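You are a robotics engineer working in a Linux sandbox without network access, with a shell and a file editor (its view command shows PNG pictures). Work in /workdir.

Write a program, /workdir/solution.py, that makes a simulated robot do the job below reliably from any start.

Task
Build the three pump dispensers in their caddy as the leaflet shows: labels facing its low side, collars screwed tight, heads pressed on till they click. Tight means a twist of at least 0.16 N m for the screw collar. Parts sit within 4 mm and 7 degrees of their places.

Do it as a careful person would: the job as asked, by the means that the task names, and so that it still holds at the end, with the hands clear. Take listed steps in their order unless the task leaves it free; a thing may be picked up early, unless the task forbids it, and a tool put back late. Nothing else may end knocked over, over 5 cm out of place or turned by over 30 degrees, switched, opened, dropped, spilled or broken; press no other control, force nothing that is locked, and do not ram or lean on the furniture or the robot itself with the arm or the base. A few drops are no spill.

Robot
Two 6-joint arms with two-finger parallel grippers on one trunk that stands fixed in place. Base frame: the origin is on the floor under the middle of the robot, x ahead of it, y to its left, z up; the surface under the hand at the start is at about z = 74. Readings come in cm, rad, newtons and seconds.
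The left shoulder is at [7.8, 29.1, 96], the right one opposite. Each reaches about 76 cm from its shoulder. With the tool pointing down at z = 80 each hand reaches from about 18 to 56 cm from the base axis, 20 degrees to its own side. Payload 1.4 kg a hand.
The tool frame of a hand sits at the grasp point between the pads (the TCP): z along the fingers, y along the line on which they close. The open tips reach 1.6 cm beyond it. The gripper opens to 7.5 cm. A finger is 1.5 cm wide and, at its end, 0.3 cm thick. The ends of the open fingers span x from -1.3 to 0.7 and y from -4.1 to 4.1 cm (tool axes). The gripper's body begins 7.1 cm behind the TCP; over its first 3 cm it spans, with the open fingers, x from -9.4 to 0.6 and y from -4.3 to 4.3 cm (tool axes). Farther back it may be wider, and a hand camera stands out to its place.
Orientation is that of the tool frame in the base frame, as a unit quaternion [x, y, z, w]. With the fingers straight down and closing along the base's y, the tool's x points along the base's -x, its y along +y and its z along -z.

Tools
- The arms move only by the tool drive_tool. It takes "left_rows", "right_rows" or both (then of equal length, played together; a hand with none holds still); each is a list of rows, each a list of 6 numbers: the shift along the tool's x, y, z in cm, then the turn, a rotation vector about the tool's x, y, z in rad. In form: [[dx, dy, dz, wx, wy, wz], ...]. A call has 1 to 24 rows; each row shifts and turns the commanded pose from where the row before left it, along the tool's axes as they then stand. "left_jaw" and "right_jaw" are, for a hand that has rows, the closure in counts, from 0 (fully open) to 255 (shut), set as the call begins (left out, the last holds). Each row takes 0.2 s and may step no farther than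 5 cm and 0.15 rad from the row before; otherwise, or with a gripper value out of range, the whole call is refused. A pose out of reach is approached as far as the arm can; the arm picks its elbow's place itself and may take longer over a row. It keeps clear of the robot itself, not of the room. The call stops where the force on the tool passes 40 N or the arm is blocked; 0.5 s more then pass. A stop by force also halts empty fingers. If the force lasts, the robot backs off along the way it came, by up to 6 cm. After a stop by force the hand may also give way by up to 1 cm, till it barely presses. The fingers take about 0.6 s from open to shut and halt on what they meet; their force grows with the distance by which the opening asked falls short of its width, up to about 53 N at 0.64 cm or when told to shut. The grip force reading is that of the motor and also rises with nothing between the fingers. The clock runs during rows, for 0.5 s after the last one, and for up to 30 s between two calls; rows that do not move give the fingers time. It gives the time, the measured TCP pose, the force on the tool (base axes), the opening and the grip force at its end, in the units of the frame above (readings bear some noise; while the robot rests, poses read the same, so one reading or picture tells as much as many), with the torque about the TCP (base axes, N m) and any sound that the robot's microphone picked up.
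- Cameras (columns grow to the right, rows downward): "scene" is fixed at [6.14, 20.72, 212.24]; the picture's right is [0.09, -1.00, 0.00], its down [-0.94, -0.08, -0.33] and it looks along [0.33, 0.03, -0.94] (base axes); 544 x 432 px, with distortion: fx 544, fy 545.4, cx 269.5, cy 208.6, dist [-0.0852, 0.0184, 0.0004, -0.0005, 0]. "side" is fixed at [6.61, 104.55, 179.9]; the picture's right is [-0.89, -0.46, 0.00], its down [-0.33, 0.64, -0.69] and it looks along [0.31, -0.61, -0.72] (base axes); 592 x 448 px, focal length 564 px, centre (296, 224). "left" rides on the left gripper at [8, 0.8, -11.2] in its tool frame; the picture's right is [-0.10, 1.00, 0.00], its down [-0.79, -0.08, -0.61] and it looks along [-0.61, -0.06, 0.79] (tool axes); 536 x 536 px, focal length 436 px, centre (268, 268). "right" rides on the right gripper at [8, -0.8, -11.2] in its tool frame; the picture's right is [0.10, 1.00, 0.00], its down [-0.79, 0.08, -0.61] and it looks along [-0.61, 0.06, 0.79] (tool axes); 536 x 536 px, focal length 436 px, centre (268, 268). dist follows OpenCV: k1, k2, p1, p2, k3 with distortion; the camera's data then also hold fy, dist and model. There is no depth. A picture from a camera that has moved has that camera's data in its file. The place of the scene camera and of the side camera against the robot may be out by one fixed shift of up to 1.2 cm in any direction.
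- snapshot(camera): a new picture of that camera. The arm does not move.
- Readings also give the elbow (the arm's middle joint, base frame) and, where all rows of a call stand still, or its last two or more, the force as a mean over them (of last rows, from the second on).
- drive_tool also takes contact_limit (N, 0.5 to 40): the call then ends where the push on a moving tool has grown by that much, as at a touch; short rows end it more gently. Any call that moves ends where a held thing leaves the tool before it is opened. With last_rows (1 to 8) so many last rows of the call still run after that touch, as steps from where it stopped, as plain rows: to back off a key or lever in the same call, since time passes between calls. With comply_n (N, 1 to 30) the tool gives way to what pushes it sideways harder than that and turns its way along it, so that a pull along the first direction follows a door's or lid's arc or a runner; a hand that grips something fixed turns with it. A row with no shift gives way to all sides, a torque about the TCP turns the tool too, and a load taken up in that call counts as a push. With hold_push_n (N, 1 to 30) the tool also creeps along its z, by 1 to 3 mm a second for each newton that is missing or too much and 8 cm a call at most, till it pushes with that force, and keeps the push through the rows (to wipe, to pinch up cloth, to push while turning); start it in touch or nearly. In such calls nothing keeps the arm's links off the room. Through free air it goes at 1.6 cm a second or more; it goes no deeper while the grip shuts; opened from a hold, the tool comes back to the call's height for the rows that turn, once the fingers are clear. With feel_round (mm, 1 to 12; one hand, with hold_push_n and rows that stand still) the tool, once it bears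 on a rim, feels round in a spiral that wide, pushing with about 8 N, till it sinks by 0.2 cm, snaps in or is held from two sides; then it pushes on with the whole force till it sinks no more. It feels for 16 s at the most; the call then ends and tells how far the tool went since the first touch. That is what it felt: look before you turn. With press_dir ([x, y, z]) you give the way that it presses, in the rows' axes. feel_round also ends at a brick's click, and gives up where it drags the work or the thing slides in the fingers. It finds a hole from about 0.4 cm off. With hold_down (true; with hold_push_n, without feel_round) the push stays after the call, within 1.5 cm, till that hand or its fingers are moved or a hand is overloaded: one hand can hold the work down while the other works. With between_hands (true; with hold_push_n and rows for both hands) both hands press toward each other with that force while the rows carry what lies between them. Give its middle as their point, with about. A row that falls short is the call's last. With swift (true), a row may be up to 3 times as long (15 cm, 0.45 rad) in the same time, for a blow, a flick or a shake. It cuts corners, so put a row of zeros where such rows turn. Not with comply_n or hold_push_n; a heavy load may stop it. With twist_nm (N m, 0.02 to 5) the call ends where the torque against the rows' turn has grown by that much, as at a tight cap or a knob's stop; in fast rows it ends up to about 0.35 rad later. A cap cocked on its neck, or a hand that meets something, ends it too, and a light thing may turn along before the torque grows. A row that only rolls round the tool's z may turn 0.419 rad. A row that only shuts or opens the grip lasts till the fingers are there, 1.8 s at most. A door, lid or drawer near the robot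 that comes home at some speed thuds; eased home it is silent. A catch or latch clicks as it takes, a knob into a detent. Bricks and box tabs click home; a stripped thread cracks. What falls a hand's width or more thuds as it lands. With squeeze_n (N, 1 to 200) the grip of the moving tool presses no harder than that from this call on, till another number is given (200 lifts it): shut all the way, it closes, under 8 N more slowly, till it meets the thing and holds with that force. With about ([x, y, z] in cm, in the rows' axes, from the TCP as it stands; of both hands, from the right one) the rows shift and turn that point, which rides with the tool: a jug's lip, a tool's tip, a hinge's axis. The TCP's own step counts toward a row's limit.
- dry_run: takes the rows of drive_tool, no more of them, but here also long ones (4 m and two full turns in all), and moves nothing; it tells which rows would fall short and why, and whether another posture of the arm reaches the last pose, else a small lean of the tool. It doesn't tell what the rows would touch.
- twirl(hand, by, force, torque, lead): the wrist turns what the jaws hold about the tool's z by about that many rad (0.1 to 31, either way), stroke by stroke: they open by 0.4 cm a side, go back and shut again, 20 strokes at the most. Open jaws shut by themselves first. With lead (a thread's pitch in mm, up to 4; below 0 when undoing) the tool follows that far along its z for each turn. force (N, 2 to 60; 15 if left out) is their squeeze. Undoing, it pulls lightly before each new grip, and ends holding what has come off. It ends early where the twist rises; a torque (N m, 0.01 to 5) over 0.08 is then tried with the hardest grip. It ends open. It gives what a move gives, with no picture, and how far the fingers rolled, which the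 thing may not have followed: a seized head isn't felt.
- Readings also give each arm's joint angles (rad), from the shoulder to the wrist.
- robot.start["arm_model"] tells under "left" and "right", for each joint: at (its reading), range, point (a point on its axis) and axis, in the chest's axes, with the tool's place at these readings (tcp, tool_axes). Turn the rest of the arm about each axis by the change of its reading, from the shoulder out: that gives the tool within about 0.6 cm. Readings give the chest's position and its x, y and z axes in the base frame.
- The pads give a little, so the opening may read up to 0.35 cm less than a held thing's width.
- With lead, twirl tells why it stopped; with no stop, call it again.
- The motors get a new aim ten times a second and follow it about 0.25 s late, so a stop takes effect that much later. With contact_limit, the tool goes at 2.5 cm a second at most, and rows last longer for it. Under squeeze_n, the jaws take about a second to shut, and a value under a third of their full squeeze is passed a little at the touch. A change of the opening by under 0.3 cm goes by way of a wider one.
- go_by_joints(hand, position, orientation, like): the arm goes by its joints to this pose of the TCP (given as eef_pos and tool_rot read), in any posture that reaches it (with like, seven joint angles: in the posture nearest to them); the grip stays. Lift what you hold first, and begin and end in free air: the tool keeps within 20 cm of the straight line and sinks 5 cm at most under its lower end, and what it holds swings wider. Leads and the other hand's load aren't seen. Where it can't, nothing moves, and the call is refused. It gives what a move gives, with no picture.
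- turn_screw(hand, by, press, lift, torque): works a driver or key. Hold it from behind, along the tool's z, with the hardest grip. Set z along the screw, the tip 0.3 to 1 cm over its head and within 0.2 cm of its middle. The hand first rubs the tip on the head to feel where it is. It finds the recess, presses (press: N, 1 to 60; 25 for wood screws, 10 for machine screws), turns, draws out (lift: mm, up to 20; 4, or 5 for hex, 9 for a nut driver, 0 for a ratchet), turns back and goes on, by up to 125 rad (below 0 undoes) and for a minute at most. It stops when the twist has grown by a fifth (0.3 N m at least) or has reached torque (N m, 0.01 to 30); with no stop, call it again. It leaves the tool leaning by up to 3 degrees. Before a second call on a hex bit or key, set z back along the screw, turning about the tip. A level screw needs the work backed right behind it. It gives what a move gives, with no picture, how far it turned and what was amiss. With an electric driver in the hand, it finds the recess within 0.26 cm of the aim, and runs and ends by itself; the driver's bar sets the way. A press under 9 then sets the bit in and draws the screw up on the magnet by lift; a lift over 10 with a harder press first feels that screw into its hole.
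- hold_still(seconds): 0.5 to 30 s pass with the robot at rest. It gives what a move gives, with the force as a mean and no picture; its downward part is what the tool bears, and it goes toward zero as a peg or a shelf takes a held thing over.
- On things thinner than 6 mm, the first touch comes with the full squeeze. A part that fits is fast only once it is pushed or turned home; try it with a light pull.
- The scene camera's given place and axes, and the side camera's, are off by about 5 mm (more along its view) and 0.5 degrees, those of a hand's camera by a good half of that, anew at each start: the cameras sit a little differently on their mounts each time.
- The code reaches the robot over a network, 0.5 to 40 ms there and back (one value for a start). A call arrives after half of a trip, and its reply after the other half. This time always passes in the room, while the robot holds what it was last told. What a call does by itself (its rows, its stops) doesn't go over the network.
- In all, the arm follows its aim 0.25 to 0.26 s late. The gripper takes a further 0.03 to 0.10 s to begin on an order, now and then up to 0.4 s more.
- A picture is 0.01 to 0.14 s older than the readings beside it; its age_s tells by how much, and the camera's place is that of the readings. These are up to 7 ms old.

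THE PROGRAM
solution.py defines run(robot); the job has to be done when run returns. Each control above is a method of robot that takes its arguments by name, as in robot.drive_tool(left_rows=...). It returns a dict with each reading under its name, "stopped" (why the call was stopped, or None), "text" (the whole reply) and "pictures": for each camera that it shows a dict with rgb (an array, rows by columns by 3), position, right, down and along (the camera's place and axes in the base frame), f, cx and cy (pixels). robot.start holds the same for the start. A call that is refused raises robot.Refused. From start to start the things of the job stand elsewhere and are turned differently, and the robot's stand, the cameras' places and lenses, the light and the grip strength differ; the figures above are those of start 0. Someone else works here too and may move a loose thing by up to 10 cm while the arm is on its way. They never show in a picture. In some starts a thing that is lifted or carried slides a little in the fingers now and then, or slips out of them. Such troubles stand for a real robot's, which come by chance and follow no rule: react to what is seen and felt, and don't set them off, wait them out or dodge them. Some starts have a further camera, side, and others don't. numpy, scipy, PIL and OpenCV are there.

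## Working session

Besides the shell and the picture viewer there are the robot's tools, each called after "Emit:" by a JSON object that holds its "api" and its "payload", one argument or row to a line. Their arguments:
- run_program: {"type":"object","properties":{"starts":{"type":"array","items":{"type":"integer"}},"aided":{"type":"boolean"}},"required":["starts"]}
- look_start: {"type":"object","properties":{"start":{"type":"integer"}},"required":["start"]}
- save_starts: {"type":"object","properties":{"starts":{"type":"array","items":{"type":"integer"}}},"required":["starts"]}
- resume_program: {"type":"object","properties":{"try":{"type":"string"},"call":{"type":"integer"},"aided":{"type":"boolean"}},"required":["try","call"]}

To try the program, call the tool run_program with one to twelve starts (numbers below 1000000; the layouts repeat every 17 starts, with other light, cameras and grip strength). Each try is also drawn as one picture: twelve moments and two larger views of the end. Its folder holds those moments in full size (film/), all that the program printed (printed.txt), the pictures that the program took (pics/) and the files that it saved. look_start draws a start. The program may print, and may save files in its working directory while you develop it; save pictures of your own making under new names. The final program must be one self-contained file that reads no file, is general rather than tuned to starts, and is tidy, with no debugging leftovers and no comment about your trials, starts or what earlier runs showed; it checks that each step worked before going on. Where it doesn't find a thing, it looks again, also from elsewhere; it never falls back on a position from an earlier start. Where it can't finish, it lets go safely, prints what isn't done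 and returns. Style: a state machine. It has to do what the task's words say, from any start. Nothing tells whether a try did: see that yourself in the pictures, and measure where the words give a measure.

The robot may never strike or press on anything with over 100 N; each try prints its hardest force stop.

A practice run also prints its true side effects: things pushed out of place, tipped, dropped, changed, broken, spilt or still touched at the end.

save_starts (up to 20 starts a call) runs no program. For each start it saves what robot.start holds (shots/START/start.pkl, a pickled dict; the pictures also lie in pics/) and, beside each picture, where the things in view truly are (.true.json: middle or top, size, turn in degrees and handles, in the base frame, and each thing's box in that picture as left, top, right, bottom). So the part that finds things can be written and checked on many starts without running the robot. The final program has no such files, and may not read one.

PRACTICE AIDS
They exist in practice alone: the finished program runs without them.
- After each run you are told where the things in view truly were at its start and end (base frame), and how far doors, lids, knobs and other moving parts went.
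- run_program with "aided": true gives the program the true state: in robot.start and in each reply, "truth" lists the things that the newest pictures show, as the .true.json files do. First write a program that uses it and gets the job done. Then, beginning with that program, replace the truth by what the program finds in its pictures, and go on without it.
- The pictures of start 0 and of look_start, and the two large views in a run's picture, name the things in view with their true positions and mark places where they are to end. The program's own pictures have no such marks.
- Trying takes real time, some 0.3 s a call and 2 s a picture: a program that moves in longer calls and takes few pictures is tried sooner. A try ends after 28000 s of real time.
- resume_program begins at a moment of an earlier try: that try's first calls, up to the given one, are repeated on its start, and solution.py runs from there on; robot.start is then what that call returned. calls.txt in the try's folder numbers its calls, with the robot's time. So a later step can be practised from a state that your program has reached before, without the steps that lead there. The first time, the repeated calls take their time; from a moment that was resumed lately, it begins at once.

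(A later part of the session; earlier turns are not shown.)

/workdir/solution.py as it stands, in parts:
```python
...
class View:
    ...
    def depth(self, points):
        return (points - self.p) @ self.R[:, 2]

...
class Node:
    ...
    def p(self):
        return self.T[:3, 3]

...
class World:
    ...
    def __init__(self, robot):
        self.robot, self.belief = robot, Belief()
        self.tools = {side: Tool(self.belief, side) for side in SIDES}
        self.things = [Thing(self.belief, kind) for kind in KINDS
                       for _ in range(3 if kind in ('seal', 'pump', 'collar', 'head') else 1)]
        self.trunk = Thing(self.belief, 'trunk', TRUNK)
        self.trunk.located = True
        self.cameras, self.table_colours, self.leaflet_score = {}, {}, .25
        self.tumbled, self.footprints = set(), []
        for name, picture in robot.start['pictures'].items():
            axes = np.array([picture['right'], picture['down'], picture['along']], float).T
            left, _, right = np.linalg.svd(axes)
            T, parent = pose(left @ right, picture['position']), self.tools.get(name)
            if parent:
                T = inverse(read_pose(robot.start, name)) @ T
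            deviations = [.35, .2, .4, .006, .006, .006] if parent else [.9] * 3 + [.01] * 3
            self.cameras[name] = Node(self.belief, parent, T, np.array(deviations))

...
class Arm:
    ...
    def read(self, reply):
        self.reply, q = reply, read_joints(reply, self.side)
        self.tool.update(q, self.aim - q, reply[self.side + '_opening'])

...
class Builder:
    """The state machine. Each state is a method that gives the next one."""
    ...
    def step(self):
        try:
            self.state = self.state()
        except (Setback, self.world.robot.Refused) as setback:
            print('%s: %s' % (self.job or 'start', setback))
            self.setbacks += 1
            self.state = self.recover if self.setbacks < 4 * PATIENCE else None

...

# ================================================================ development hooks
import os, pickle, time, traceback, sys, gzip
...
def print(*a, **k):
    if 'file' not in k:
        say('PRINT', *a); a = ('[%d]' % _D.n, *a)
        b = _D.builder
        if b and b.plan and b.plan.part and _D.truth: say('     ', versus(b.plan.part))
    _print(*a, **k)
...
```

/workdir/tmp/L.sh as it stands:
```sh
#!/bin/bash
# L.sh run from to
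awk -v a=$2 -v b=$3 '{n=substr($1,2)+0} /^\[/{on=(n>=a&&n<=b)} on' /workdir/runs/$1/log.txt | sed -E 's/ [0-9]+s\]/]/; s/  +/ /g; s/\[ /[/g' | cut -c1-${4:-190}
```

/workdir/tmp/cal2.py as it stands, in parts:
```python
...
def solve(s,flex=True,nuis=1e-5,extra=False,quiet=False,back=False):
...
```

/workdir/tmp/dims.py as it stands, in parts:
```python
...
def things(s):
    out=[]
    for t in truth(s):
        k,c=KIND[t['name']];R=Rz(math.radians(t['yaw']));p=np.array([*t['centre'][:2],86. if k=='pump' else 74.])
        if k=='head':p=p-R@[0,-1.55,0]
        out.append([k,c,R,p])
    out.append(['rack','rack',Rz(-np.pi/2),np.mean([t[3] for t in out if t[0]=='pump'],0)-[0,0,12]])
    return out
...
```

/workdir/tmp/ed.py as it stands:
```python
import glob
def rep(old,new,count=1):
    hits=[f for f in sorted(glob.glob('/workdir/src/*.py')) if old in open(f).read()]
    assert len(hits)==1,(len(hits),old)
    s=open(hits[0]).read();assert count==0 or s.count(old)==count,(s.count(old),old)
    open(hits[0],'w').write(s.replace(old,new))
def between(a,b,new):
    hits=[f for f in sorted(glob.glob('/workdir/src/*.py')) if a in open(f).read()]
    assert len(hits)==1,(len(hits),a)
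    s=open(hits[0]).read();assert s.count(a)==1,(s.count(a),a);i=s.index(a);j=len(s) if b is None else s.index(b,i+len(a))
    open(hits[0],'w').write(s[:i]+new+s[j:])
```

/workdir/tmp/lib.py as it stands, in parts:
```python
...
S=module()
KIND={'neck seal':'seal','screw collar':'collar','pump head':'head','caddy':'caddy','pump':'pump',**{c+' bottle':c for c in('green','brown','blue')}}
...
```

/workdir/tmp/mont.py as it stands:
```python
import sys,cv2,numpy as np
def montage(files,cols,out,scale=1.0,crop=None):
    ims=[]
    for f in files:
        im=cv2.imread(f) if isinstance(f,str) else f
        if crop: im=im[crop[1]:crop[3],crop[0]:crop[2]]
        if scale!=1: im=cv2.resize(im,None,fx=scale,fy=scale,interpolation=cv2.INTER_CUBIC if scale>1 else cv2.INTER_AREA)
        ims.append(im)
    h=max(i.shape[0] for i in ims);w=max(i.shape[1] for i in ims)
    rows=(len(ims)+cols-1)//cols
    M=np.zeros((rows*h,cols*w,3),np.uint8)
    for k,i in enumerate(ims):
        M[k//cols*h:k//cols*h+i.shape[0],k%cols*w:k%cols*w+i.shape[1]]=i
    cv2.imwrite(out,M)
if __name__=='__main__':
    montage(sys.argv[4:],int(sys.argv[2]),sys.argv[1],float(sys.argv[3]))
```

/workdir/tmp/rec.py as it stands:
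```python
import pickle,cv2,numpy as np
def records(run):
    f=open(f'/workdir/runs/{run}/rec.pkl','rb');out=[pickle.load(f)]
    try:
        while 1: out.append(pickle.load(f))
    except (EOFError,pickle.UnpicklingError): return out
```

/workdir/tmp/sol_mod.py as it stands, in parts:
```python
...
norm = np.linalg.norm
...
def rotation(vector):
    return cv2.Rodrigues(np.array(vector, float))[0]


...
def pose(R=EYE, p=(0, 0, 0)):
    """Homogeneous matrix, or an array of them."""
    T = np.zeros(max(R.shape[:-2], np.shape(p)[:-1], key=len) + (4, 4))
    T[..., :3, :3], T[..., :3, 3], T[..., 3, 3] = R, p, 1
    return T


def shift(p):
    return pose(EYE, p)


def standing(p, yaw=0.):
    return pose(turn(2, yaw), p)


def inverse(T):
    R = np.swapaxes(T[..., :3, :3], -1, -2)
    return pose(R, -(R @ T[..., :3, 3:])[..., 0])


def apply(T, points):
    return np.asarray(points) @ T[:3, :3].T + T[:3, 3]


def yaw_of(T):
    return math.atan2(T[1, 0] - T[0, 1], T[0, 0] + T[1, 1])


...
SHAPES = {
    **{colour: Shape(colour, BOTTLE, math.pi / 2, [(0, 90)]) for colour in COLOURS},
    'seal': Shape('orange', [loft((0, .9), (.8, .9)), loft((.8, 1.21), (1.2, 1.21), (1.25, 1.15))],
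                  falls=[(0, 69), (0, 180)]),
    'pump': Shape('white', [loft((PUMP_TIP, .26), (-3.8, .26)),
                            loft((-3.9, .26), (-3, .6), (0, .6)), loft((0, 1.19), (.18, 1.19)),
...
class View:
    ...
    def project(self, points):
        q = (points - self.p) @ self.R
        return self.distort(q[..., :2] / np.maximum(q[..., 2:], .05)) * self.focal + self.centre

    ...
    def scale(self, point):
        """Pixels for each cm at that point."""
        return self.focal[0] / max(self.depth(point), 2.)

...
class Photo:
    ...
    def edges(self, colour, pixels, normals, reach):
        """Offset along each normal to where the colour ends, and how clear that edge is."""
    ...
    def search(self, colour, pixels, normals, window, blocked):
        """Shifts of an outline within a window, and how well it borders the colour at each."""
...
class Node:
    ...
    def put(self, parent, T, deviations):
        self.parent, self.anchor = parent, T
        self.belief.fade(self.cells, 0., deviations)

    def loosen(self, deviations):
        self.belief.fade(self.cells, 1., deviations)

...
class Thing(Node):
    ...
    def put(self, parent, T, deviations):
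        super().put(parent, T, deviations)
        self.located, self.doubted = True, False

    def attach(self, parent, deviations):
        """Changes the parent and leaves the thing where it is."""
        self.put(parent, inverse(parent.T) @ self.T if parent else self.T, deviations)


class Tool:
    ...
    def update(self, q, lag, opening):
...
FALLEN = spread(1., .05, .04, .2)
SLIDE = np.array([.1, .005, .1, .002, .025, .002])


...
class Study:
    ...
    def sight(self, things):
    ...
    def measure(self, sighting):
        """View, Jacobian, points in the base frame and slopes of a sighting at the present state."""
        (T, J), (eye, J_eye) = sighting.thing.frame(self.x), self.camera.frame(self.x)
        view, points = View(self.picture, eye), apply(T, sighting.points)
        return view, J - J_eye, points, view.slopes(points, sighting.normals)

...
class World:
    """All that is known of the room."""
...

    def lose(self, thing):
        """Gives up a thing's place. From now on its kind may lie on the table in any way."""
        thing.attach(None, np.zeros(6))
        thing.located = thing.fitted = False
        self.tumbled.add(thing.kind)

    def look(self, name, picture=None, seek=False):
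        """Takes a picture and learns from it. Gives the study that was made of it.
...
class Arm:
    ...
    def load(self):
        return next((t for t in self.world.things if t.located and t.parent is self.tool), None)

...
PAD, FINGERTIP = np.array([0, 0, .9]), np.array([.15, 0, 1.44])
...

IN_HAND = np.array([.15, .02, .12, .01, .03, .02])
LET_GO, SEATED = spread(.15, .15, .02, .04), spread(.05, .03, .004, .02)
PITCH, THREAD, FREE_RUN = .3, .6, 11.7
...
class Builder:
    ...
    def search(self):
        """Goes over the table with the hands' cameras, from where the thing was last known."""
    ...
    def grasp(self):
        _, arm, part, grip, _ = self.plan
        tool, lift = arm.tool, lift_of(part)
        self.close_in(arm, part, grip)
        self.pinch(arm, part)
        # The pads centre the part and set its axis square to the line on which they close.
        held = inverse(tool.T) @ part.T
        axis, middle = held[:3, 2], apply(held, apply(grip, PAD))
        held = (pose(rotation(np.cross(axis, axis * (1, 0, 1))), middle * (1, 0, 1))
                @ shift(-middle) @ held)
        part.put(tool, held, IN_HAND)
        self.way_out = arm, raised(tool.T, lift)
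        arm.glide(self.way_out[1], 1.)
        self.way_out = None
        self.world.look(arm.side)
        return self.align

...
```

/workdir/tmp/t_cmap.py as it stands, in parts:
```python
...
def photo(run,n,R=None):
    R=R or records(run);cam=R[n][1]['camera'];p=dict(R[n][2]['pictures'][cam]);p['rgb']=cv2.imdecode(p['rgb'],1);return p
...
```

View /workdir/tmp/m.png

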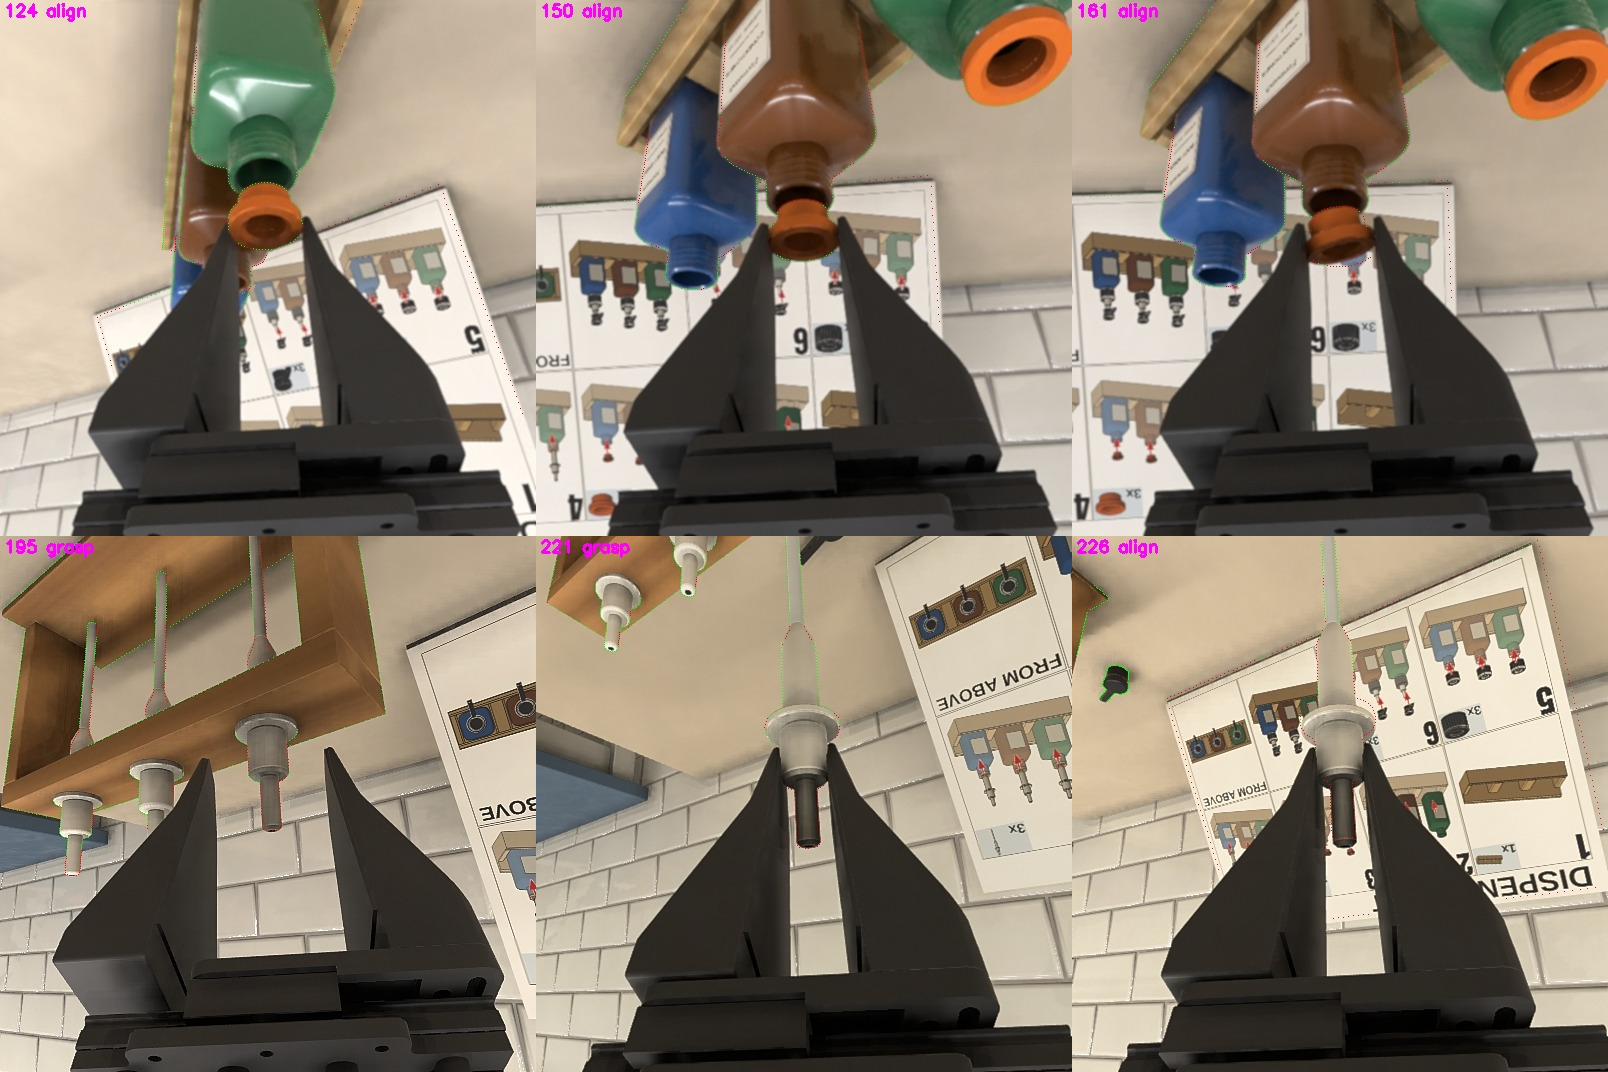

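```bash
cd /workdir; cat > tmp/events.py <<'EOF'
"""Replays runs/X/solution.py against rec.pkl and stores the belief-level events."""
import sys,os,pickle,types,cv2,numpy as np
sys.path[:0]=['/workdir/tmp']
from rec import records
run=sys.argv[1]; R=records(run)
m=types.ModuleType('old'); sys.modules['old']=m
src=open(f'/workdir/runs/{run}/solution.py').read().split('# ================================================================ development hooks')[0]
exec(compile(src,'old','exec'),m.__dict__)
class Done(BaseException): pass
class Fake:
    class Refused(Exception): pass
    start=R[0]; n=0
    def __getattr__(s,name):
        def call(**k):
            if s.n+1>=len(R) or R[s.n+1][0]!=name: print('diverged/end at',s.n,len(R)); raise Done
            s.n+=1; r=R[s.n][2]
            return {**r,'pictures':{c:{**p,'rgb':cv2.imdecode(p['rgb'],1)} for c,p in r['pictures'].items()}}
        return call
robot=Fake(); E=[]; depth=[0]; B=[None]
def ident(t):
    if t is None: return None
    return t.side if isinstance(t,m.Tool) else B[0].world.things.index(t)
def wrap(cls,name,make):
    f=getattr(cls,name)
    def g(self,*a,**k):
        if depth[0]==0 and (B[0] or name=='update'): E.append((robot.n,B[0].state.__name__ if B[0] else 'init',name,*make(self,*a,**k)))
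        depth[0]+=1
        try: return f(self,*a,**k)
        finally: depth[0]-=1
    setattr(cls,name,g)
wrap(m.Tool,'update',lambda s,q,lag,o:(s.side,q,lag,o))
wrap(m.World,'look',lambda s,name,picture=None,seek=False,**k:(name,picture is not None,seek))
wrap(m.World,'lose',lambda s,t:(ident(t),))
wrap(m.Thing,'loosen',lambda s,d:(ident(s),d))
wrap(m.Thing,'attach',lambda s,p,d:(ident(s),ident(p),d))
wrap(m.Thing,'put',lambda s,p,T,d:(ident(s),ident(p),T,d,s.T,B[0].plan.grip))
m.print=lambda *a:None
try:
    B[0]=b=m.Builder(robot)
    while b.state: b.step()
except Done: pass
pickle.dump(E,open(f'/workdir/runs/{run}/events.pkl','wb')); print(run,len(E),'events to call',robot.n)
EOF
export OMP_NUM_THREADS=1 OPENBLAS_NUM_THREADS=1; tail -qn1 runs/013_start*/log.txt; (time python tmp/events.py 013_start8; python tmp/events.py 013_start0) > tmp/ev1.txt 2>&1 & (python tmp/events.py 013_start7; python tmp/events.py 013_start13) > tmp/ev2.txt 2>&1; wait; cat tmp/ev1.txt tmp/ev2.txt
```

```text
[743 1613s] END cpu 266
[874 2561s] END cpu 330
[865 1750s] END cpu 253
[579 1641s] END cpu 257
diverged/end at 234 580
013_start8 447 events to call 234

real	1m1.858s
user	0m59.611s
sys	0m1.072s
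013_start0 1322 events to call 743
013_start7 1574 events to call 865
diverged/end at 232 875
013_start13 425 events to call 232
```

```bash
cd /workdir; tmp/L.sh 013_start8 226 240 160; echo; tmp/L.sh 013_start13 108 140 170
```

```text
[229] settle 6 calls err 1.44 [0.04 -0.04 0.1 ]
[229] == seat seal of the brown bottle 
[230] st F [1.0, -0.5, 8.1] M [-0.02, -0.09, 0.0] lag [5 59 33 58 -46 -13] open 2.33 off 0.21 0.75 
[230] PRINT seal of the brown bottle: it did not go all the way in
[230] seal true [59.6 35. 88. ] yaw 117.0 tilt 4 err [0.65 0.67 -0.02] dyaw -0.0 lean 1.1
[230] == recover seal of the brown bottle 
[232] == choose seal of the brown bottle 
[232] == align seal of the brown bottle 
[235] look left 1.5s sea1.00 sea0.96 rac0.71 col0.73 col0.96 col1.00 hea0.91 pum0.47 MISS pump
[235] seal true [43.8 22.5 77.6] yaw -6.0 tilt 6 err [0.33 0.03 -0.07] dyaw -0.0 lean 4.3 Q0.96/0.78 inhand [-0.02 0. -0. ] [-0.5 23. 1.2]
[235] == set_down seal of the brown bottle 
[236] st F [0.6, 0.5, 5.1] M [-0.03, 0.01, 0.04] lag [-7 31 12 23 18 -11] open 2.33 off 0.24 0.02 
[236] == release seal of the brown bottle 
[238] jaws (4.02,) 4.01 0.0
[240] look left 0.6s fin0.98 fin0.98 sea1.00 sea1.00 rac0.76 col0.86 col0.98 col1.00 hea0.93 hea0.88 MISS pump MISS pump
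[240] seal true [43.5 21.9 74.6] yaw -8.0 tilt 0 err [0.22 0.19 0.04] dyaw 0.0 lean 0.0 Q1.00/1.00 
[240] == choose seal of the brown bottle 

[109] settle 1 calls err 0.61 [0.06 0.05 -0.1 ]
[110] look left 0.2s gre0.69 sea1.00 bro0.59 hea0.89
[110] seal true [20.1 57.3 88.7] yaw -88.0 tilt 1 err [0.37 0.89 0.01] dyaw 0.0 lean 0.6 Q1.00/0.66 inhand [0.05 -0.01 0.05] [-0.1 -1.3 0. ]
[110] green true [20. 57.4 81.3] yaw -43.0 tilt 0 err [0.36 0.83 0.03] dyaw -1.1 lean 0.2
[112] settle 2 calls err 0.95 [-0.04 -0.02 0.18]
[112] == seat seal of the green bottle 
[113] st F [-0.6, -0.1, 10.3] M [-0.04, 0.01, -0.02] lag [-3 38 36 -25 7 18] open 2.33 off 0.17 0.37 
[113] PRINT seal of the green bottle: it did not go all the way in
[113] seal true [20. 57.3 87.6] yaw -86.0 tilt 1 err [0.41 1.07 0.05] dyaw 0.0 lean 0.6
[113] == recover seal of the green bottle 
[115] == choose seal of the green bottle 
[115] == align seal of the green bottle 
[117] look left 0.2s gre0.92 sea1.00 bro0.74 hea0.90
[117] seal true [19.9 57.3 90.6] yaw -86.0 tilt 1 err [0.37 0.88 -0.03] dyaw 0.0 lean 0.3 Q1.00/0.66 inhand [0.02 -0.01 0.09] [-0.1 -1.3 0. ]
[117] green true [20. 57.4 81.3] yaw -43.0 tilt 0 err [0.41 0.8 0.04] dyaw -1.4 lean 0.2
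[118] settle 0 calls err 0.85 [-0.1 -0.03 -0.16]
[119] look left 0.3s gre0.92 sea1.00 bro0.64 hea0.89
[119] seal true [20. 57.3 88.7] yaw -86.0 tilt 1 err [0.34 0.89 -0.01] dyaw 0.0 lean 0.1 Q1.00/0.66 inhand [0.05 -0.01 0.05] [-0.1 -1.3 0. ]
[119] green true [20. 57.4 81.3] yaw -43.0 tilt 0 err [0.4 0.81 0.04] dyaw -1.5 lean 0.2
[121] settle 2 calls err 0.68 [0.02 -0.04 -0. ]
[121] == seat seal of the green bottle 
[122] st F [0.5, -0.2, 9.6] M [-0.06, 0.03, 0.01] lag [4 43 34 -19 7 -5] open 2.33 off 0.33 0.42 
[122] PRINT seal of the green bottle: it did not go all the way in
[122] seal true [20. 57.4 87.7] yaw -86.0 tilt 13 err [0.42 1.11 -0. ] dyaw 0.0 lean 1.1
[122] == recover seal of the green bottle 
[124] == choose seal of the green bottle 
[124] == align seal of the green bottle 
[127] look left 1.1s sea0.96
[127] seal true [40.1 1.4 77.9] yaw 88.0 tilt 13 err [-0.06 0.25 -0.32] dyaw -0.0 lean 4.1 Q0.96/0.66 inhand [0.03 -0.01 0.21] [-0.1 2.4 -0. ]
[127] == set_down seal of the green bottle 
[128] st F [0.0, 1.2, 0.6] M [0.01, -0.03, 0.03] lag [-11 21 4 -1 -12 -13] open 2.33 off 0.63 -0.75 
[128] == release seal of the green bottle 
[130] TEXT None ['heard: thud']
[130] jaws (4.02,) 4.03 0.0
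[132] look left 0.5s fin1.00 fin0.99 MISS seal
[132] seal true [23.5 32.4 74.6] yaw 45.0 tilt 0 err [16.03 -30.25 0.04] dyaw -0.0 lean 0.0 Q-1.00/1.00 
[132] == choose seal of the green bottle 
[133] look scene 0.7s 
[134] look side 1.8s pum0.49 pum0.44 pum0.37 MISS seal
[136] look left 0.5s fin1.00 fin0.99 MISS seal
[138] look left 1.5s fin1.00 fin0.82 MISS seal
[138] PRINT seal of the green bottle: got no clear view of the seal
[138] seal true [23.5 32.4 74.6] yaw 45.0 tilt 0 err [16.03 -30.25 0.04] dyaw -0.0 lean 0.0
[138] == recover seal of the green bottle 
[138] == choose seal of the green bottle 
[139] look scene 1.4s 
[140] look side 1.8s pum0.48 pum0.41 pum0.43
[140] == approach seal of the green bottle left cost 0.66 tilt 10 [-2.25 63.54 73.99] 
```

```bash
cd /workdir; for s in 0 7 8 13; do echo "== $s"; grep -E "inhand" runs/013_start$s/log.txt | grep -v pump | python -c "
import sys,re
last=None;o=''
for l in sys.stdin:
    n=int(l[1:l.index(' ')]);k=l.split()[2];m=re.search(r'tilt (\S+) err.*Q(\S+)/.*inhand \[(.*?)\] \[(.*?)\]',l)
    a=[float(x) for x in m[3].split()];b=[float(x) for x in m[4].split()]
    if last is None or k!=last[1] or n-last[0]>9: o+='\n%d %s:'%(n,k)
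    o+=' (%.2f %.2f %.0f t%s)'%(a[0],a[2],b[1],m[1]); last=(n,k)
print(o)
" | cut -c1-200 | head -14; done; grep -h "slipped" runs/0*/log.txt runs/0*/printed.txt | head
```

```text
== 0

30 green: (0.00 -0.05 -1 t0) (0.02 -0.03 -0 t0) (0.01 -0.01 -0 t1)
59 brown: (-0.04 -0.05 -0 t0) (-0.01 -0.07 -0 t1) (-0.02 -0.07 -0 t0)
87 blue: (-0.42 0.07 -3 t0) (0.01 0.01 -0 t3) (0.00 0.00 -0 t1)
120 seal: (-0.10 0.05 0 t1) (-0.12 0.08 0 t2) (-0.11 0.07 -0 t1)
147 seal: (-0.06 0.04 -0 t1) (-0.06 0.06 -0 t3) (-0.05 0.05 -1 t2)
178 seal: (-0.04 0.06 0 t0) (-0.06 0.09 -0 t1) (-0.06 0.09 -0 t1)
== 7

29 green: (-0.01 -0.08 -1 t0) (0.01 -0.10 -1 t2) (0.03 -0.11 -1 t1)
59 green: (-0.16 0.02 -1 t1) (-0.16 0.02 -1 t1) (-0.16 0.02 -1 t2)
86 brown: (0.01 -0.04 -0 t0) (0.01 -0.08 -0 t0) (-0.01 -0.09 -0 t0)
108 blue: (-0.09 0.02 -1 t1) (-0.06 0.04 -1 t1) (-0.10 0.04 -1 t1)
137 seal: (-0.04 0.13 -0 t0) (-0.06 0.15 -0 t0) (-0.04 0.12 -1 t1)
161 seal: (-0.03 0.03 -0 t1) (-0.03 0.04 -1 t1) (-0.01 0.01 -1 t1)
186 seal: (-0.08 0.02 -0 t1) (-0.09 0.03 -0 t0) (-0.06 0.01 -1 t1)
== 8

24 green: (-0.03 -0.09 -1 t0) (-0.05 -0.11 -1 t2) (-0.09 -0.09 -2 t2)
59 brown: (-0.14 -0.07 -1 t0) (-0.13 -0.06 -1 t2) (-0.10 -0.07 -1 t1)
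87 blue: (-0.12 -0.08 0 t1) (-0.15 -0.06 -0 t1) (-0.18 -0.05 -1 t1)
118 seal: (-0.08 0.07 1 t0) (-0.05 0.04 0 t1) (-0.00 -0.04 -0 t1)
145 seal: (-0.14 0.13 1 t1) (-0.19 0.21 0 t1) (-0.16 0.19 0 t1) (-0.36 0.10 1 t16) (-0.36 0.10 1 t15) (-0.62 0.80 15 t21)
191 seal: (-0.15 0.08 1 t1) (-0.18 0.14 1 t1) (-0.19 0.16 -0 t1)
206 seal: (-0.08 0.17 18 t20) (-0.05 0.12 19 t3)
221 seal: (-0.04 0.08 20 t2) (-0.02 0.06 20 t1)
235 seal: (-0.02 -0.00 23 t6)
253 seal: (0.03 0.07 0 t0) (0.02 0.09 0 t0) (0.06 0.05 -0 t0)
269 seal: (-0.00 0.16 5 t12) (-0.05 -0.02 2 t4)
285 seal: (-0.03 -0.04 0 t2) (-0.01 -0.06 -0 t0)
303 seal: (-0.01 -0.06 -0 t79)
== 13

26 green: (-0.03 -0.01 -0 t1) (-0.07 0.02 -0 t1) (-0.12 0.01 -1 t1)
48 brown: (-0.06 -0.03 -0 t0) (-0.02 -0.10 -0 t0) (-0.04 -0.10 -0 t0)
75 blue: (-0.05 0.03 -0 t1) (-0.10 0.03 -1 t1) (-0.16 0.04 -1 t1)
105 seal: (0.04 0.06 -1 t1) (0.02 0.09 -1 t0) (0.05 0.05 -1 t1) (0.02 0.09 -1 t1) (0.05 0.05 -1 t1) (0.03 0.21 2 t13)
152 seal: (-0.04 0.06 -0 t1) (-0.05 0.07 -1 t1) (-0.03 0.04 -1 t1)
177 seal: (-0.08 -0.06 -1 t1) (-0.07 -0.08 -1 t1) (-0.06 -0.10 -1 t1)
771 collar: (0.01 -0.00 -1 t1) (-0.00 -0.00 -1 t1) (-0.01 -0.00 -2 t1)
858 head: (-0.03 0.00 -1 t1) (-0.05 0.03 -1 t2) (-0.06 0.04 -1 t1)
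```

```bash
cd /workdir; tmp/L.sh 013_start13 152 196 170 | grep -vE "settle|jaws|==" | tail -22; echo; tmp/L.sh 013_start13 366 400 170 | grep -vE "settle|jaws"; cd runs/013_start13; ls o03[6-9]* o016* o019*
```

```text
[167] look side 0.8s pum0.49
[170] look left 0.4s fin0.95 fin0.99 sea0.98 cad0.94 hea0.93 hea0.98 vcad2.2
[170] seal true [23.5 32.4 74.6] yaw 45.0 tilt 0 err [0.25 0.73 0.03] dyaw 0.0 lean 0.0 Q0.98/1.00 
[172] look left 0.3s fin0.98 fin0.99 sea0.98 hea0.89
[172] seal true [23.5 32.4 74.6] yaw 45.0 tilt 0 err [0.25 0.74 0.03] dyaw -0.0 lean 0.0 Q0.98/1.00 
[177] look left 0.3s sea1.00 hea0.98 hea0.73
[177] seal true [23.9 32.6 77.3] yaw 44.0 tilt 1 err [0.24 0.68 -0.06] dyaw 0.0 lean 1.7 Q1.00/0.65 inhand [-0.08 -0.01 -0.06] [-0.1 -0.8 0. ]
[179] look left 0.5s gre0.93 blu0.66 sea0.89 sea1.00 cad1.00 bro0.65 rac0.98 hea0.89 vcad2.2
[179] seal true [25.7 52. 90.7] yaw -7.0 tilt 1 err [0.39 0.78 -0.04] dyaw 0.0 lean 0.4 Q0.89/0.65 inhand [-0.07 -0.01 -0.08] [-0.1 -0.9 0. ]
[179] brown true [25.8 52. 81.3] yaw -43.0 tilt 0 err [0.32 0.75 0.05] dyaw -0.0 lean 0.2
[181] look left 0.5s gre1.00 blu0.62 sea0.88 sea1.00 cad0.96 bro0.55 rac0.97 hea0.90 vcad2.2
[181] seal true [25.7 52. 88.9] yaw -7.0 tilt 1 err [0.45 0.8 -0.03] dyaw -0.0 lean 0.3 Q0.88/0.65 inhand [-0.06 -0.01 -0.1 ] [-0.1 -1. 0. ]
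[181] brown true [25.8 52. 81.3] yaw -43.0 tilt 0 err [0.32 0.75 0.05] dyaw 0.0 lean 0.2
[183] st F [1.3, 0.3, 9.8] M [-0.08, 0.04, 0.02] lag [-3 34 37 -34 -16 8] open 2.39 off 0.13 0.27 
[187] look left 0.7s fin0.98 fin0.98 gre0.68 blu0.61 sea0.84 sea1.00 cad1.00 bro0.65 rac0.98 hea0.87 pum0.55 vcad2.2
[187] seal true [25.7 52. 87.2] yaw -7.0 tilt 0 err [0.34 0.76 0.17] dyaw -0.0 lean 0.4 Q0.84/0.88 
[187] brown true [25.8 52. 81.3] yaw -43.0 tilt 0 err [0.33 0.75 0.05] dyaw -0.1 lean 0.2
[188] look scene 0.5s 
[189] look side 0.6s pum0.49 pum0.46
[191] look left 0.9s fin1.00 fin0.99
[193] look left 1.4s fin1.00 fin0.99 col1.00
[195] look left 1.7s fin0.85 fin0.98

[372] look left 0.3s rac0.99 pum0.85 pum0.80 pum0.67
[372] pump true [50.8 40.9 95.1] yaw -45.0 tilt 0 err [0.54 0.59 0.01] dyaw 0.0 lean 0.4 Q0.67/0.83 inhand [-0.15 0. -0.02] [-0. -0.1 0. ]
[372] == align pump of the green bottle 
[374] look left 0.5s gre0.98 blu0.72 sea0.97 sea1.00 bro0.75 col0.98 hea0.90 pum0.63
[374] pump true [20.3 57.3 98.4] yaw -34.0 tilt 1 err [0.36 0.9 0.01] dyaw -0.0 lean 0.8 Q0.63/0.81 inhand [-0.15 0. -0. ] [-0. -0.1 -0. ]
[374] green true [20.1 57.3 81.3] yaw -43.0 tilt 0 err [0.31 0.85 0.05] dyaw -0.6 lean 0.1
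[377] look left 0.4s gre0.94 blu0.76 sea1.00 sea1.00 bro0.66 hea0.88 pum0.66
[377] pump true [20. 57.3 95.8] yaw -32.0 tilt 1 err [0.38 0.82 0.11] dyaw 0.0 lean 0.8 Q0.66/0.82 inhand [-0.22 -0. -0.05] [-0. 0.3 -0. ]
[377] green true [20.1 57.3 81.3] yaw -43.0 tilt 0 err [0.3 0.84 0.05] dyaw -0.5 lean 0.1
[379] == thread pump of the green bottle 
[380] st F [0.15, 1.36, 0.59] M [-0.01, 0.01, -0.04] lag [6 -19 14 -14 7 11] open 1.4 off 0.09 8.29 
[381] look left 0.6s gre0.99 blu0.72 sea1.00 sea1.00 bro0.55 hea0.91 pum0.59
[381] pump true [19.9 57.4 92.5] yaw -33.0 tilt 1 err [-0.09 0.51 0.74] dyaw -0.0 lean 1.4 Q0.59/0.65 inhand [0.23 -0.04 -0.85] [-0.6 -0.6 0.2]
[381] green true [20.1 57.3 81.3] yaw -43.0 tilt 0 err [0.3 0.84 0.05] dyaw -0.3 lean 0.1
[381] == seat pump of the green bottle 
[383] st F [-1.4, -0.5, 11.9] M [0.04, 0.03, -0.02] lag [6 53 41 2 -7 8] open 1.4 off 0.51 0.71 
[383] PRINT pump of the green bottle: it did not go all the way in
[383] pump true [20.2 57.4 84.3] yaw -32.0 tilt 1 err [-0.22 0.69 0.71] dyaw -0.0 lean 0.8
[383] == recover pump of the green bottle 
[385] == choose pump of the green bottle 
[385] == align pump of the green bottle 
[387] look left 0.4s gre1.00 blu0.69 sea0.92 sea1.00 bro0.70 hea0.88 pum0.66
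[387] pump true [20.4 57.7 97. ] yaw -24.0 tilt 1 err [0.04 0.48 0.72] dyaw 0.0 lean 0.7 Q0.66/0.81 inhand [0.21 -0.04 -0.86] [-0.6 -1.3 0.1]
[387] green true [20.1 57.3 81.3] yaw -43.0 tilt 0 err [0.32 0.84 0.05] dyaw -1.1 lean 0.1
[390] look left 0.5s gre0.99 blu0.56 sea0.97 sea0.97 cad0.97 bro0.69 hea0.88 pum0.68 vcad2.8
[390] pump true [20.5 57.7 95.4] yaw -20.0 tilt 1 err [0.09 0.49 0.71] dyaw 0.0 lean 0.0 Q0.68/0.81 inhand [0.21 -0.04 -0.85] [-0.5 -1.3 0.2]
[390] green true [20.1 57.3 81.3] yaw -43.0 tilt 0 err [0.32 0.84 0.05] dyaw -1.2 lean 0.1
[394] == thread pump of the green bottle 
[395] st F [0.65, 1.29, 0.7] M [-0.05, 0.01, 0.02] lag [0 -16 7 -10 -8 -14] open 1.4 off 0.09 8.26 
[396] look left 0.4s gre0.99 sea1.00 sea1.00 cad0.98 bro0.69 hea0.87 pum0.56 vcad2.8
[396] pump true [20.4 57.7 91.8] yaw -24.0 tilt 1 err [0.02 0.51 0.73] dyaw 0.0 lean 0.6 Q0.56/0.66 inhand [0.21 -0.05 -0.85] [-0.6 -1.5 0.2]
[396] green true [20.1 57.3 81.3] yaw -43.0 tilt 0 err [0.31 0.85 0.05] dyaw -1.2 lean 0.1
[396] == seat pump of the green bottle 
[398] st F [-0.04, -0.29, 14.08] M [0.03, -0.03, 0.02] lag [-3 49 40 0 1 -8] open 1.4 off 0.31 0.71 
[398] PRINT pump of the green bottle: it did not go all the way in
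[398] pump true [20.2 57.5 84.3] yaw -25.0 tilt 1 err [-0.04 0.69 0.71] dyaw -0.0 lean 0.5
[398] == recover pump of the green bottle 
[400] == choose pump of the green bottle 
[400] == align pump of the green bottle 
o0165_left.jpg
o0166_scene.jpg
o0167_side.jpg
o0191_left.jpg
o0193_left.jpg
o0195_left.jpg
o0197_left.jpg
o0199_left.jpg
o0361_left.jpg
o0363_left.jpg
o0372_left.jpg
o0374_left.jpg
o0377_left.jpg
o0381_left.jpg
o0387_left.jpg
o0390_left.jpg
o0396_left.jpg
```

```bash
cd /workdir; cat > tmp/replay.py <<'EOF'
"""Runs the present perception over the events of a recorded run."""
from lib import *
from rec import records
class Robot:
    def __init__(s,start): s.start=start
def decode(p): return {**p,'rgb':cv2.imdecode(p['rgb'],1)} if p['rgb'].ndim<3 else p
MID={'seal':(0,0,.64),'pump':(0,0,-3.6),'caddy':(0,0,3.1),'collar':(0,0,1.1),'head':(0,-1.55,1.1)}
def err(t,truth):
    c=S.apply(t.T,MID.get(t.kind,(0,0,6.1)));o=[a for a in truth if KIND.get(a['name'])==t.kind]
    if not o: return np.full(3,np.nan)
    return c-min((np.array(a['centre'],float) for a in o),key=lambda p:np.linalg.norm(p-c))
def replay(run,upto=9999,hook=None,skip=None):
    R=records(run);E=pickle.load(open(f'/workdir/runs/{run}/events.pkl','rb'))
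    w=S.World(Robot(R[0]));truth=R[0].get('truth')
    get=lambda i:None if i is None else w.tools[i] if isinstance(i,str) else w.things[i]
    for n,state,op,*a in E:
        if n>upto: break
        if op=='update': w.tools[a[0]].update(*a[1:])
        elif op=='look':
            if skip and skip(n,state,a[0]): continue
            pic=R[0]['pictures'][a[0]] if a[1] else decode(R[n][2]['pictures'][a[0]])
            if n: truth=R[n][2].get('truth',truth)
            st=w.look(a[0],pic,a[2])
            if hook: hook(w,n,state,a[0],pic,st,truth)
        elif op=='lose': w.lose(get(a[0]))
        elif op=='loosen': get(a[0]).loosen(a[1])
        elif op=='attach': get(a[0]).attach(get(a[1]),a[2])
        elif op=='take': w.take(get(a[0]),get(a[1]),a[2])
        elif op=='put':
            t,p,T,d,before,grip=get(a[0]),get(a[1]),*a[2:]
            if isinstance(p,S.Tool): w.take(t,p,grip)
            elif p is None: t.put(None,S.shift((t.p-before[:3,3])*(1,1,0))@T,d)
            else:
                e=S.inverse(p.T)@t.T
                t.put(p,T if p.kind!='caddy' else S.standing((e[0,3],e[1,3],T[2,3]),S.yaw_of(e)),d);t.fitted=True
    return w
EOF
python - <<'EOF'
import sys; sys.path[:0]=['/workdir/tmp']
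from ed import *
rep('''        # The pads centre the part and set its axis square to the line on which they close.
        held = inverse(tool.T) @ part.T
        axis, middle = held[:3, 2], apply(held, apply(grip, PAD))
        held = (pose(rotation(np.cross(axis, axis * (1, 0, 1))), middle * (1, 0, 1))
                @ shift(-middle) @ held)
        part.put(tool, held, IN_HAND)
''','''        self.world.take(part, tool, grip)
''')
rep('''    def lose(self, thing):''','''    def take(self, part, tool, grip):
        """The pads centre a part and set its axis square to the line on which they close."""
        held = inverse(tool.T) @ part.T
        axis, middle = held[:3, 2], apply(held, apply(grip, PAD))
        squared = pose(rotation(np.cross(axis, axis * (1, 0, 1))), middle * (1, 0, 1))
        part.put(tool, squared @ shift(-middle) @ held, IN_HAND)

    def lose(self, thing):''')
rep('IN_HAND = np.array([.15, .02, .12, .01, .03, .02])\n','')
rep('SLIDE = np.array([.1, .005, .1, .002, .025, .002])\n','IN_HAND = np.array([.08, .02, .08, .006, .008, .02])\nSLIDE = np.array([.1, .005, .1, .002, .025, .002])\n')
EOF
cat > tmp/t_resid.py <<'EOF'
from replay import *
out=[]
def hook(w,n,state,name,pic,st,truth):
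    if name not in S.SIDES: return
    for s in st.sight([t for t in st.clear if t.kind in('seal','collar','head','pump','green','blue','brown')]):
        v,J,pts,rows=st.measure(s); sc=v.scale(pts.mean(0))
        if sc<14: continue
        e,c=st.photo.edges(s.thing.shape.colour,v.project(pts),s.normals,2.5)
        out.append(dict(run=run,n=n,kind=s.thing.kind,held=isinstance(s.thing.parent,S.Tool),free=s.thing.parent is None,local=s.points,T=s.thing.T,rows=rows,e=e,c=c,scale=sc,normals=s.normals,eye=v.p))
for run,upto in zip(sys.argv[2::2],sys.argv[3::2]): replay(run,int(upto),hook)
pickle.dump(out,open(sys.argv[1],'wb'));print(len(out))
EOF
export OMP_NUM_THREADS=1 OPENBLAS_NUM_THREADS=1; cd tmp; python -c "import lib"; (python t_resid.py r1.pkl 013_start8 150 013_start0 196 & sleep 3; python t_resid.py r2.pkl 013_start7 230 013_start13 112; wait); python - <<'EOF'
import json,glob
for t in json.load(open(glob.glob('/workdir/shots/0/pics/*scene.true.json')[0]))[:40]:
    if isinstance(t,dict): print(t.get('name'),t.get('size'),end='; ')
EOF
```

```text
Traceback (most recent call last):
  File "/workdir/tmp/t_resid.py", line 10, in <module>
    for run,upto in zip(sys.argv[2::2],sys.argv[3::2]): replay(run,int(upto),hook)
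                                                        ~~~~~~^^^^^^^^^^^^^^^^^^^^
  File "/workdir/tmp/replay.py", line 21, in replay
    pic=R[0]['pictures'][a[0]] if a[1] else decode(R[n][2]['pictures'][a[0]])
                                                   ~~~~~~~~~~~~~~~~~~~^^^^^^
KeyError: 'scene'
Traceback (most recent call last):
  File "/workdir/tmp/t_resid.py", line 10, in <module>
    for run,upto in zip(sys.argv[2::2],sys.argv[3::2]): replay(run,int(upto),hook)
                                                        ~~~~~~^^^^^^^^^^^^^^^^^^^^
  File "/workdir/tmp/replay.py", line 21, in replay
    pic=R[0]['pictures'][a[0]] if a[1] else decode(R[n][2]['pictures'][a[0]])
                                                   ~~~~~~~~~~~~~~~~~~~^^^^^^
KeyError: 'scene'
Traceback (most recent call last):
  File "<stdin>", line 2, in <module>
KeyError: slice(None, 40, None)
```

```bash
cd /workdir/tmp; export OMP_NUM_THREADS=1 OPENBLAS_NUM_THREADS=1; python - <<'EOF'
s=open('replay.py').read()
s=s.replace("            if skip and skip","            n+=not a[1]\n            if n>=len(R): break\n            if skip and skip")
open('replay.py','w').write(s)
import json,glob
d=json.load(open(glob.glob('/workdir/shots/0/pics/*scene.true.json')[0]))
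for t in [v for v in d.values() if isinstance(v,list)][0]: print(t.get('name'),t.get('size'),end='; ')
EOF
(python t_resid.py r1.pkl 013_start8 150 013_start0 196 & sleep 3; python t_resid.py r2.pkl 013_start7 230 013_start13 112; wait)
```

```text
caddy [23.4, 7.2, 6.2]; green bottle [5.1, 5.1, 12.2]; neck seal [2.4, 2.4, 1.3]; pump [2.4, 2.4, 15.2]; brown bottle [5.1, 5.1, 12.2]; neck seal [2.4, 2.4, 1.3]; pump [2.4, 2.4, 15.2]; blue bottle [5.1, 5.1, 12.2]; neck seal [2.4, 2.4, 1.3]; pump [2.4, 2.4, 15.2]; screw collar [3.2, 3.2, 2.2]; pump head [2.5, 5.6, 2.2]; screw collar [3.2, 3.2, 2.2]; pump head [2.5, 5.6, 2.2]; screw collar [3.2, 3.2, 2.2]; pump head [2.5, 5.6, 2.2]; 153
159
```

```bash
cd /workdir/tmp; cat > t_fitshape.py <<'EOF'
from lib import *
D=[d for f in sys.argv[1:] for d in pickle.load(open(f,'rb'))]
for kind in ('seal','collar','head','pump',('green','blue','brown')):
    ds=[d for d in D if d['kind'] in kind]
    sh=S.SHAPES[ds[0]['kind']];V=sh.points
    rings=sorted({(k,round(z,2)) for k,p in enumerate(sh.pieces[:2] if kind=='head' else sh.pieces) for z in p.points[:,2]})
    A=[];b=[];W=[];cnt=np.zeros(len(rings))
    for d in ds:
        L=d['local'];R=d['T'][:3,:3];pull=d['rows'][:,:3]@R
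        rad=L*(1,1,0);r=np.linalg.norm(rad,axis=1)+1e-9;rad/=r[:,None]
        M=np.zeros((len(L),2*len(rings)+1));M[:,-1]=1
        which=np.argmin([abs((L@p.planes[:,:3].T+p.planes[:,3]).max(1)) for p in sh.pieces],0)
        for k in range(len(sh.pieces)):
            idx=[i for i,(kk,z) in enumerate(rings) if kk==k];zs=[rings[i][1] for i in idx]
            for j,i in enumerate(idx):
                wt=np.interp(L[:,2],zs,np.eye(len(zs))[j])*(which==k)
                M[:,2*i]=wt*(pull*rad).sum(1);M[:,2*i+1]=wt*pull[:,2];cnt[i]+=wt.sum()
        w=d['c']*(abs(d['e'])<2)*min(1,30/len(L))/.5**2
        N=np.c_[pull/d['scale']*3,np.zeros((len(L),1))]  # per-picture shift, 1 mm prior-ish
        ray=S.apply(S.inverse(d['T']),d['eye'])-L.mean(0);ray/=np.linalg.norm(ray)
        N=pull@(np.eye(3)-np.outer(ray,ray)*.7)*.15
        C=np.diag(w);G=C-C@N@np.linalg.inv(N.T@C@N+np.eye(3))@N.T@C
        A.append(M.T@G@M);b.append(M.T@G@d['e'])
    H=sum(A)+np.diag([1/.08**2]*2*len(rings)+[1/.3**2]);x=np.linalg.solve(H,sum(b));sd=np.sqrt(np.diag(np.linalg.inv(H)))
    print(kind,len(ds),'offset %.2f+-%.2f px'%(x[-1],sd[-1]),'scales',np.percentile([d['scale'] for d in ds],[0,50,100]))
    for i,(k,z) in enumerate(rings):
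        p=sh.pieces[k].points;rr=abs(p[abs(p[:,2]-z)<.01,0]).max()
        print('   piece %d z %.2f r %.2f: dr %+.3f(%.3f) dz %+.3f(%.3f) n %d'%(k,z,rr,x[2*i],sd[2*i],x[2*i+1],sd[2*i+1],cnt[i]))
EOF
python t_fitshape.py r1.pkl r2.pkl
python - <<'EOF'
from replay import *
from mont import montage
ims=[]
for run,n,box in (('013_start8',124,(215,140,325,260)),('013_start8',145,(215,160,325,280)),('013_start8',150,(215,160,325,280)),('013_start8',131,(200,100,320,220))):
    im=decode(records(run)[n][2]['pictures']['left'])['rgb'][:,:,::-1];ims.append(cv2.resize(im[box[1]:box[3],box[0]:box[2]],None,fx=3.5,fy=3.5,interpolation=cv2.INTER_CUBIC))
montage(ims,4,'m.png')
EOF
```

```text
seal 78 offset -0.29+-0.07 px scales [14.11 27.68 39.31]
   piece 0 z 0.00 r 0.90: dr +0.010(0.004) dz +0.012(0.023) n 1097
   piece 0 z 0.80 r 0.90: dr +0.005(0.033) dz -0.000(0.080) n 3
   piece 1 z 0.80 r 1.21: dr +0.009(0.004) dz -0.019(0.022) n 720
   piece 1 z 1.20 r 1.21: dr +0.013(0.003) dz -0.004(0.021) n 2086
   piece 1 z 1.25 r 1.15: dr -0.016(0.027) dz +0.022(0.027) n 211
collar 15 offset 0.18+-0.11 px scales [14.02 16.37 31.16]
   piece 0 z 0.00 r 1.59: dr -0.006(0.008) dz +0.005(0.037) n 618
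   piece 0 z 2.07 r 1.59: dr -0.016(0.007) dz -0.002(0.034) n 461
   piece 0 z 2.20 r 1.46: dr +0.004(0.028) dz -0.017(0.037) n 168
head 10 offset -0.08+-0.05 px scales [14.12 15.26 33.89]
   piece 0 z 0.00 r 1.08: dr -0.005(0.010) dz +0.053(0.021) n 224
   piece 0 z 0.95 r 1.08: dr +0.001(0.040) dz -0.000(0.080) n 8
   piece 1 z 0.90 r 1.08: dr +0.025(0.030) dz -0.005(0.079) n 10
   piece 1 z 1.73 r 1.24: dr -0.018(0.008) dz +0.036(0.055) n 80
   piece 1 z 2.00 r 1.24: dr -0.001(0.006) dz +0.020(0.016) n 247
   piece 1 z 2.10 r 1.17: dr +0.002(0.038) dz +0.022(0.042) n 78
pump 24 offset -0.37+-0.15 px scales [14.02 19.23 30.11]
   piece 0 z -11.15 r 0.26: dr -0.000(0.009) dz -0.025(0.033) n 833
   piece 0 z -3.80 r 0.26: dr +0.012(0.008) dz -0.000(0.080) n 721
   piece 1 z -3.90 r 0.26: dr +0.048(0.057) dz -0.018(0.077) n 35
   piece 1 z -3.00 r 0.60: dr -0.003(0.015) dz -0.031(0.064) n 61
   piece 1 z 0.00 r 0.60: dr -0.008(0.021) dz +0.000(0.080) n 15
   piece 2 z 0.00 r 1.19: dr -0.010(0.019) dz +0.047(0.041) n 27
   piece 2 z 0.18 r 1.19: dr +0.005(0.009) dz +0.025(0.024) n 275
   piece 3 z 0.10 r 0.74: dr +0.029(0.014) dz +0.000(0.080) n 116
   piece 3 z 1.87 r 0.74: dr +0.012(0.008) dz -0.008(0.025) n 343
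   piece 3 z 1.97 r 0.65: dr +0.010(0.030) dz +0.010(0.030) n 98
   piece 4 z 1.90 r 0.33: dr +0.017(0.010) dz +0.000(0.080) n 215
   piece 4 z 3.90 r 0.33: dr +0.008(0.008) dz +0.007(0.027) n 347
   piece 4 z 3.95 r 0.29: dr +0.008(0.028) dz +0.016(0.029) n 112
('green', 'blue', 'brown') 185 offset -0.66+-0.07 px scales [14.1  22.79 45.98]
   piece 0 z 0.00 r 2.32: dr +0.081(0.059) dz -0.054(0.052) n 60
   piece 0 z 0.20 r 2.51: dr +0.010(0.005) dz -0.179(0.020) n 6701
   piece 0 z 9.20 r 2.51: dr +0.044(0.004) dz -0.030(0.013) n 11316
   piece 0 z 9.55 r 2.36: dr +0.035(0.005) dz -0.020(0.014) n 3588
   piece 0 z 10.40 r 1.10: dr -0.106(0.068) dz +0.006(0.041) n 83
   piece 1 z 10.30 r 1.21: dr -0.012(0.007) dz +0.000(0.080) n 196
   piece 1 z 12.10 r 1.21: dr +0.033(0.003) dz -0.057(0.012) n 2320
   piece 1 z 12.15 r 1.17: dr +0.019(0.006) dz -0.032(0.012) n 2138
```

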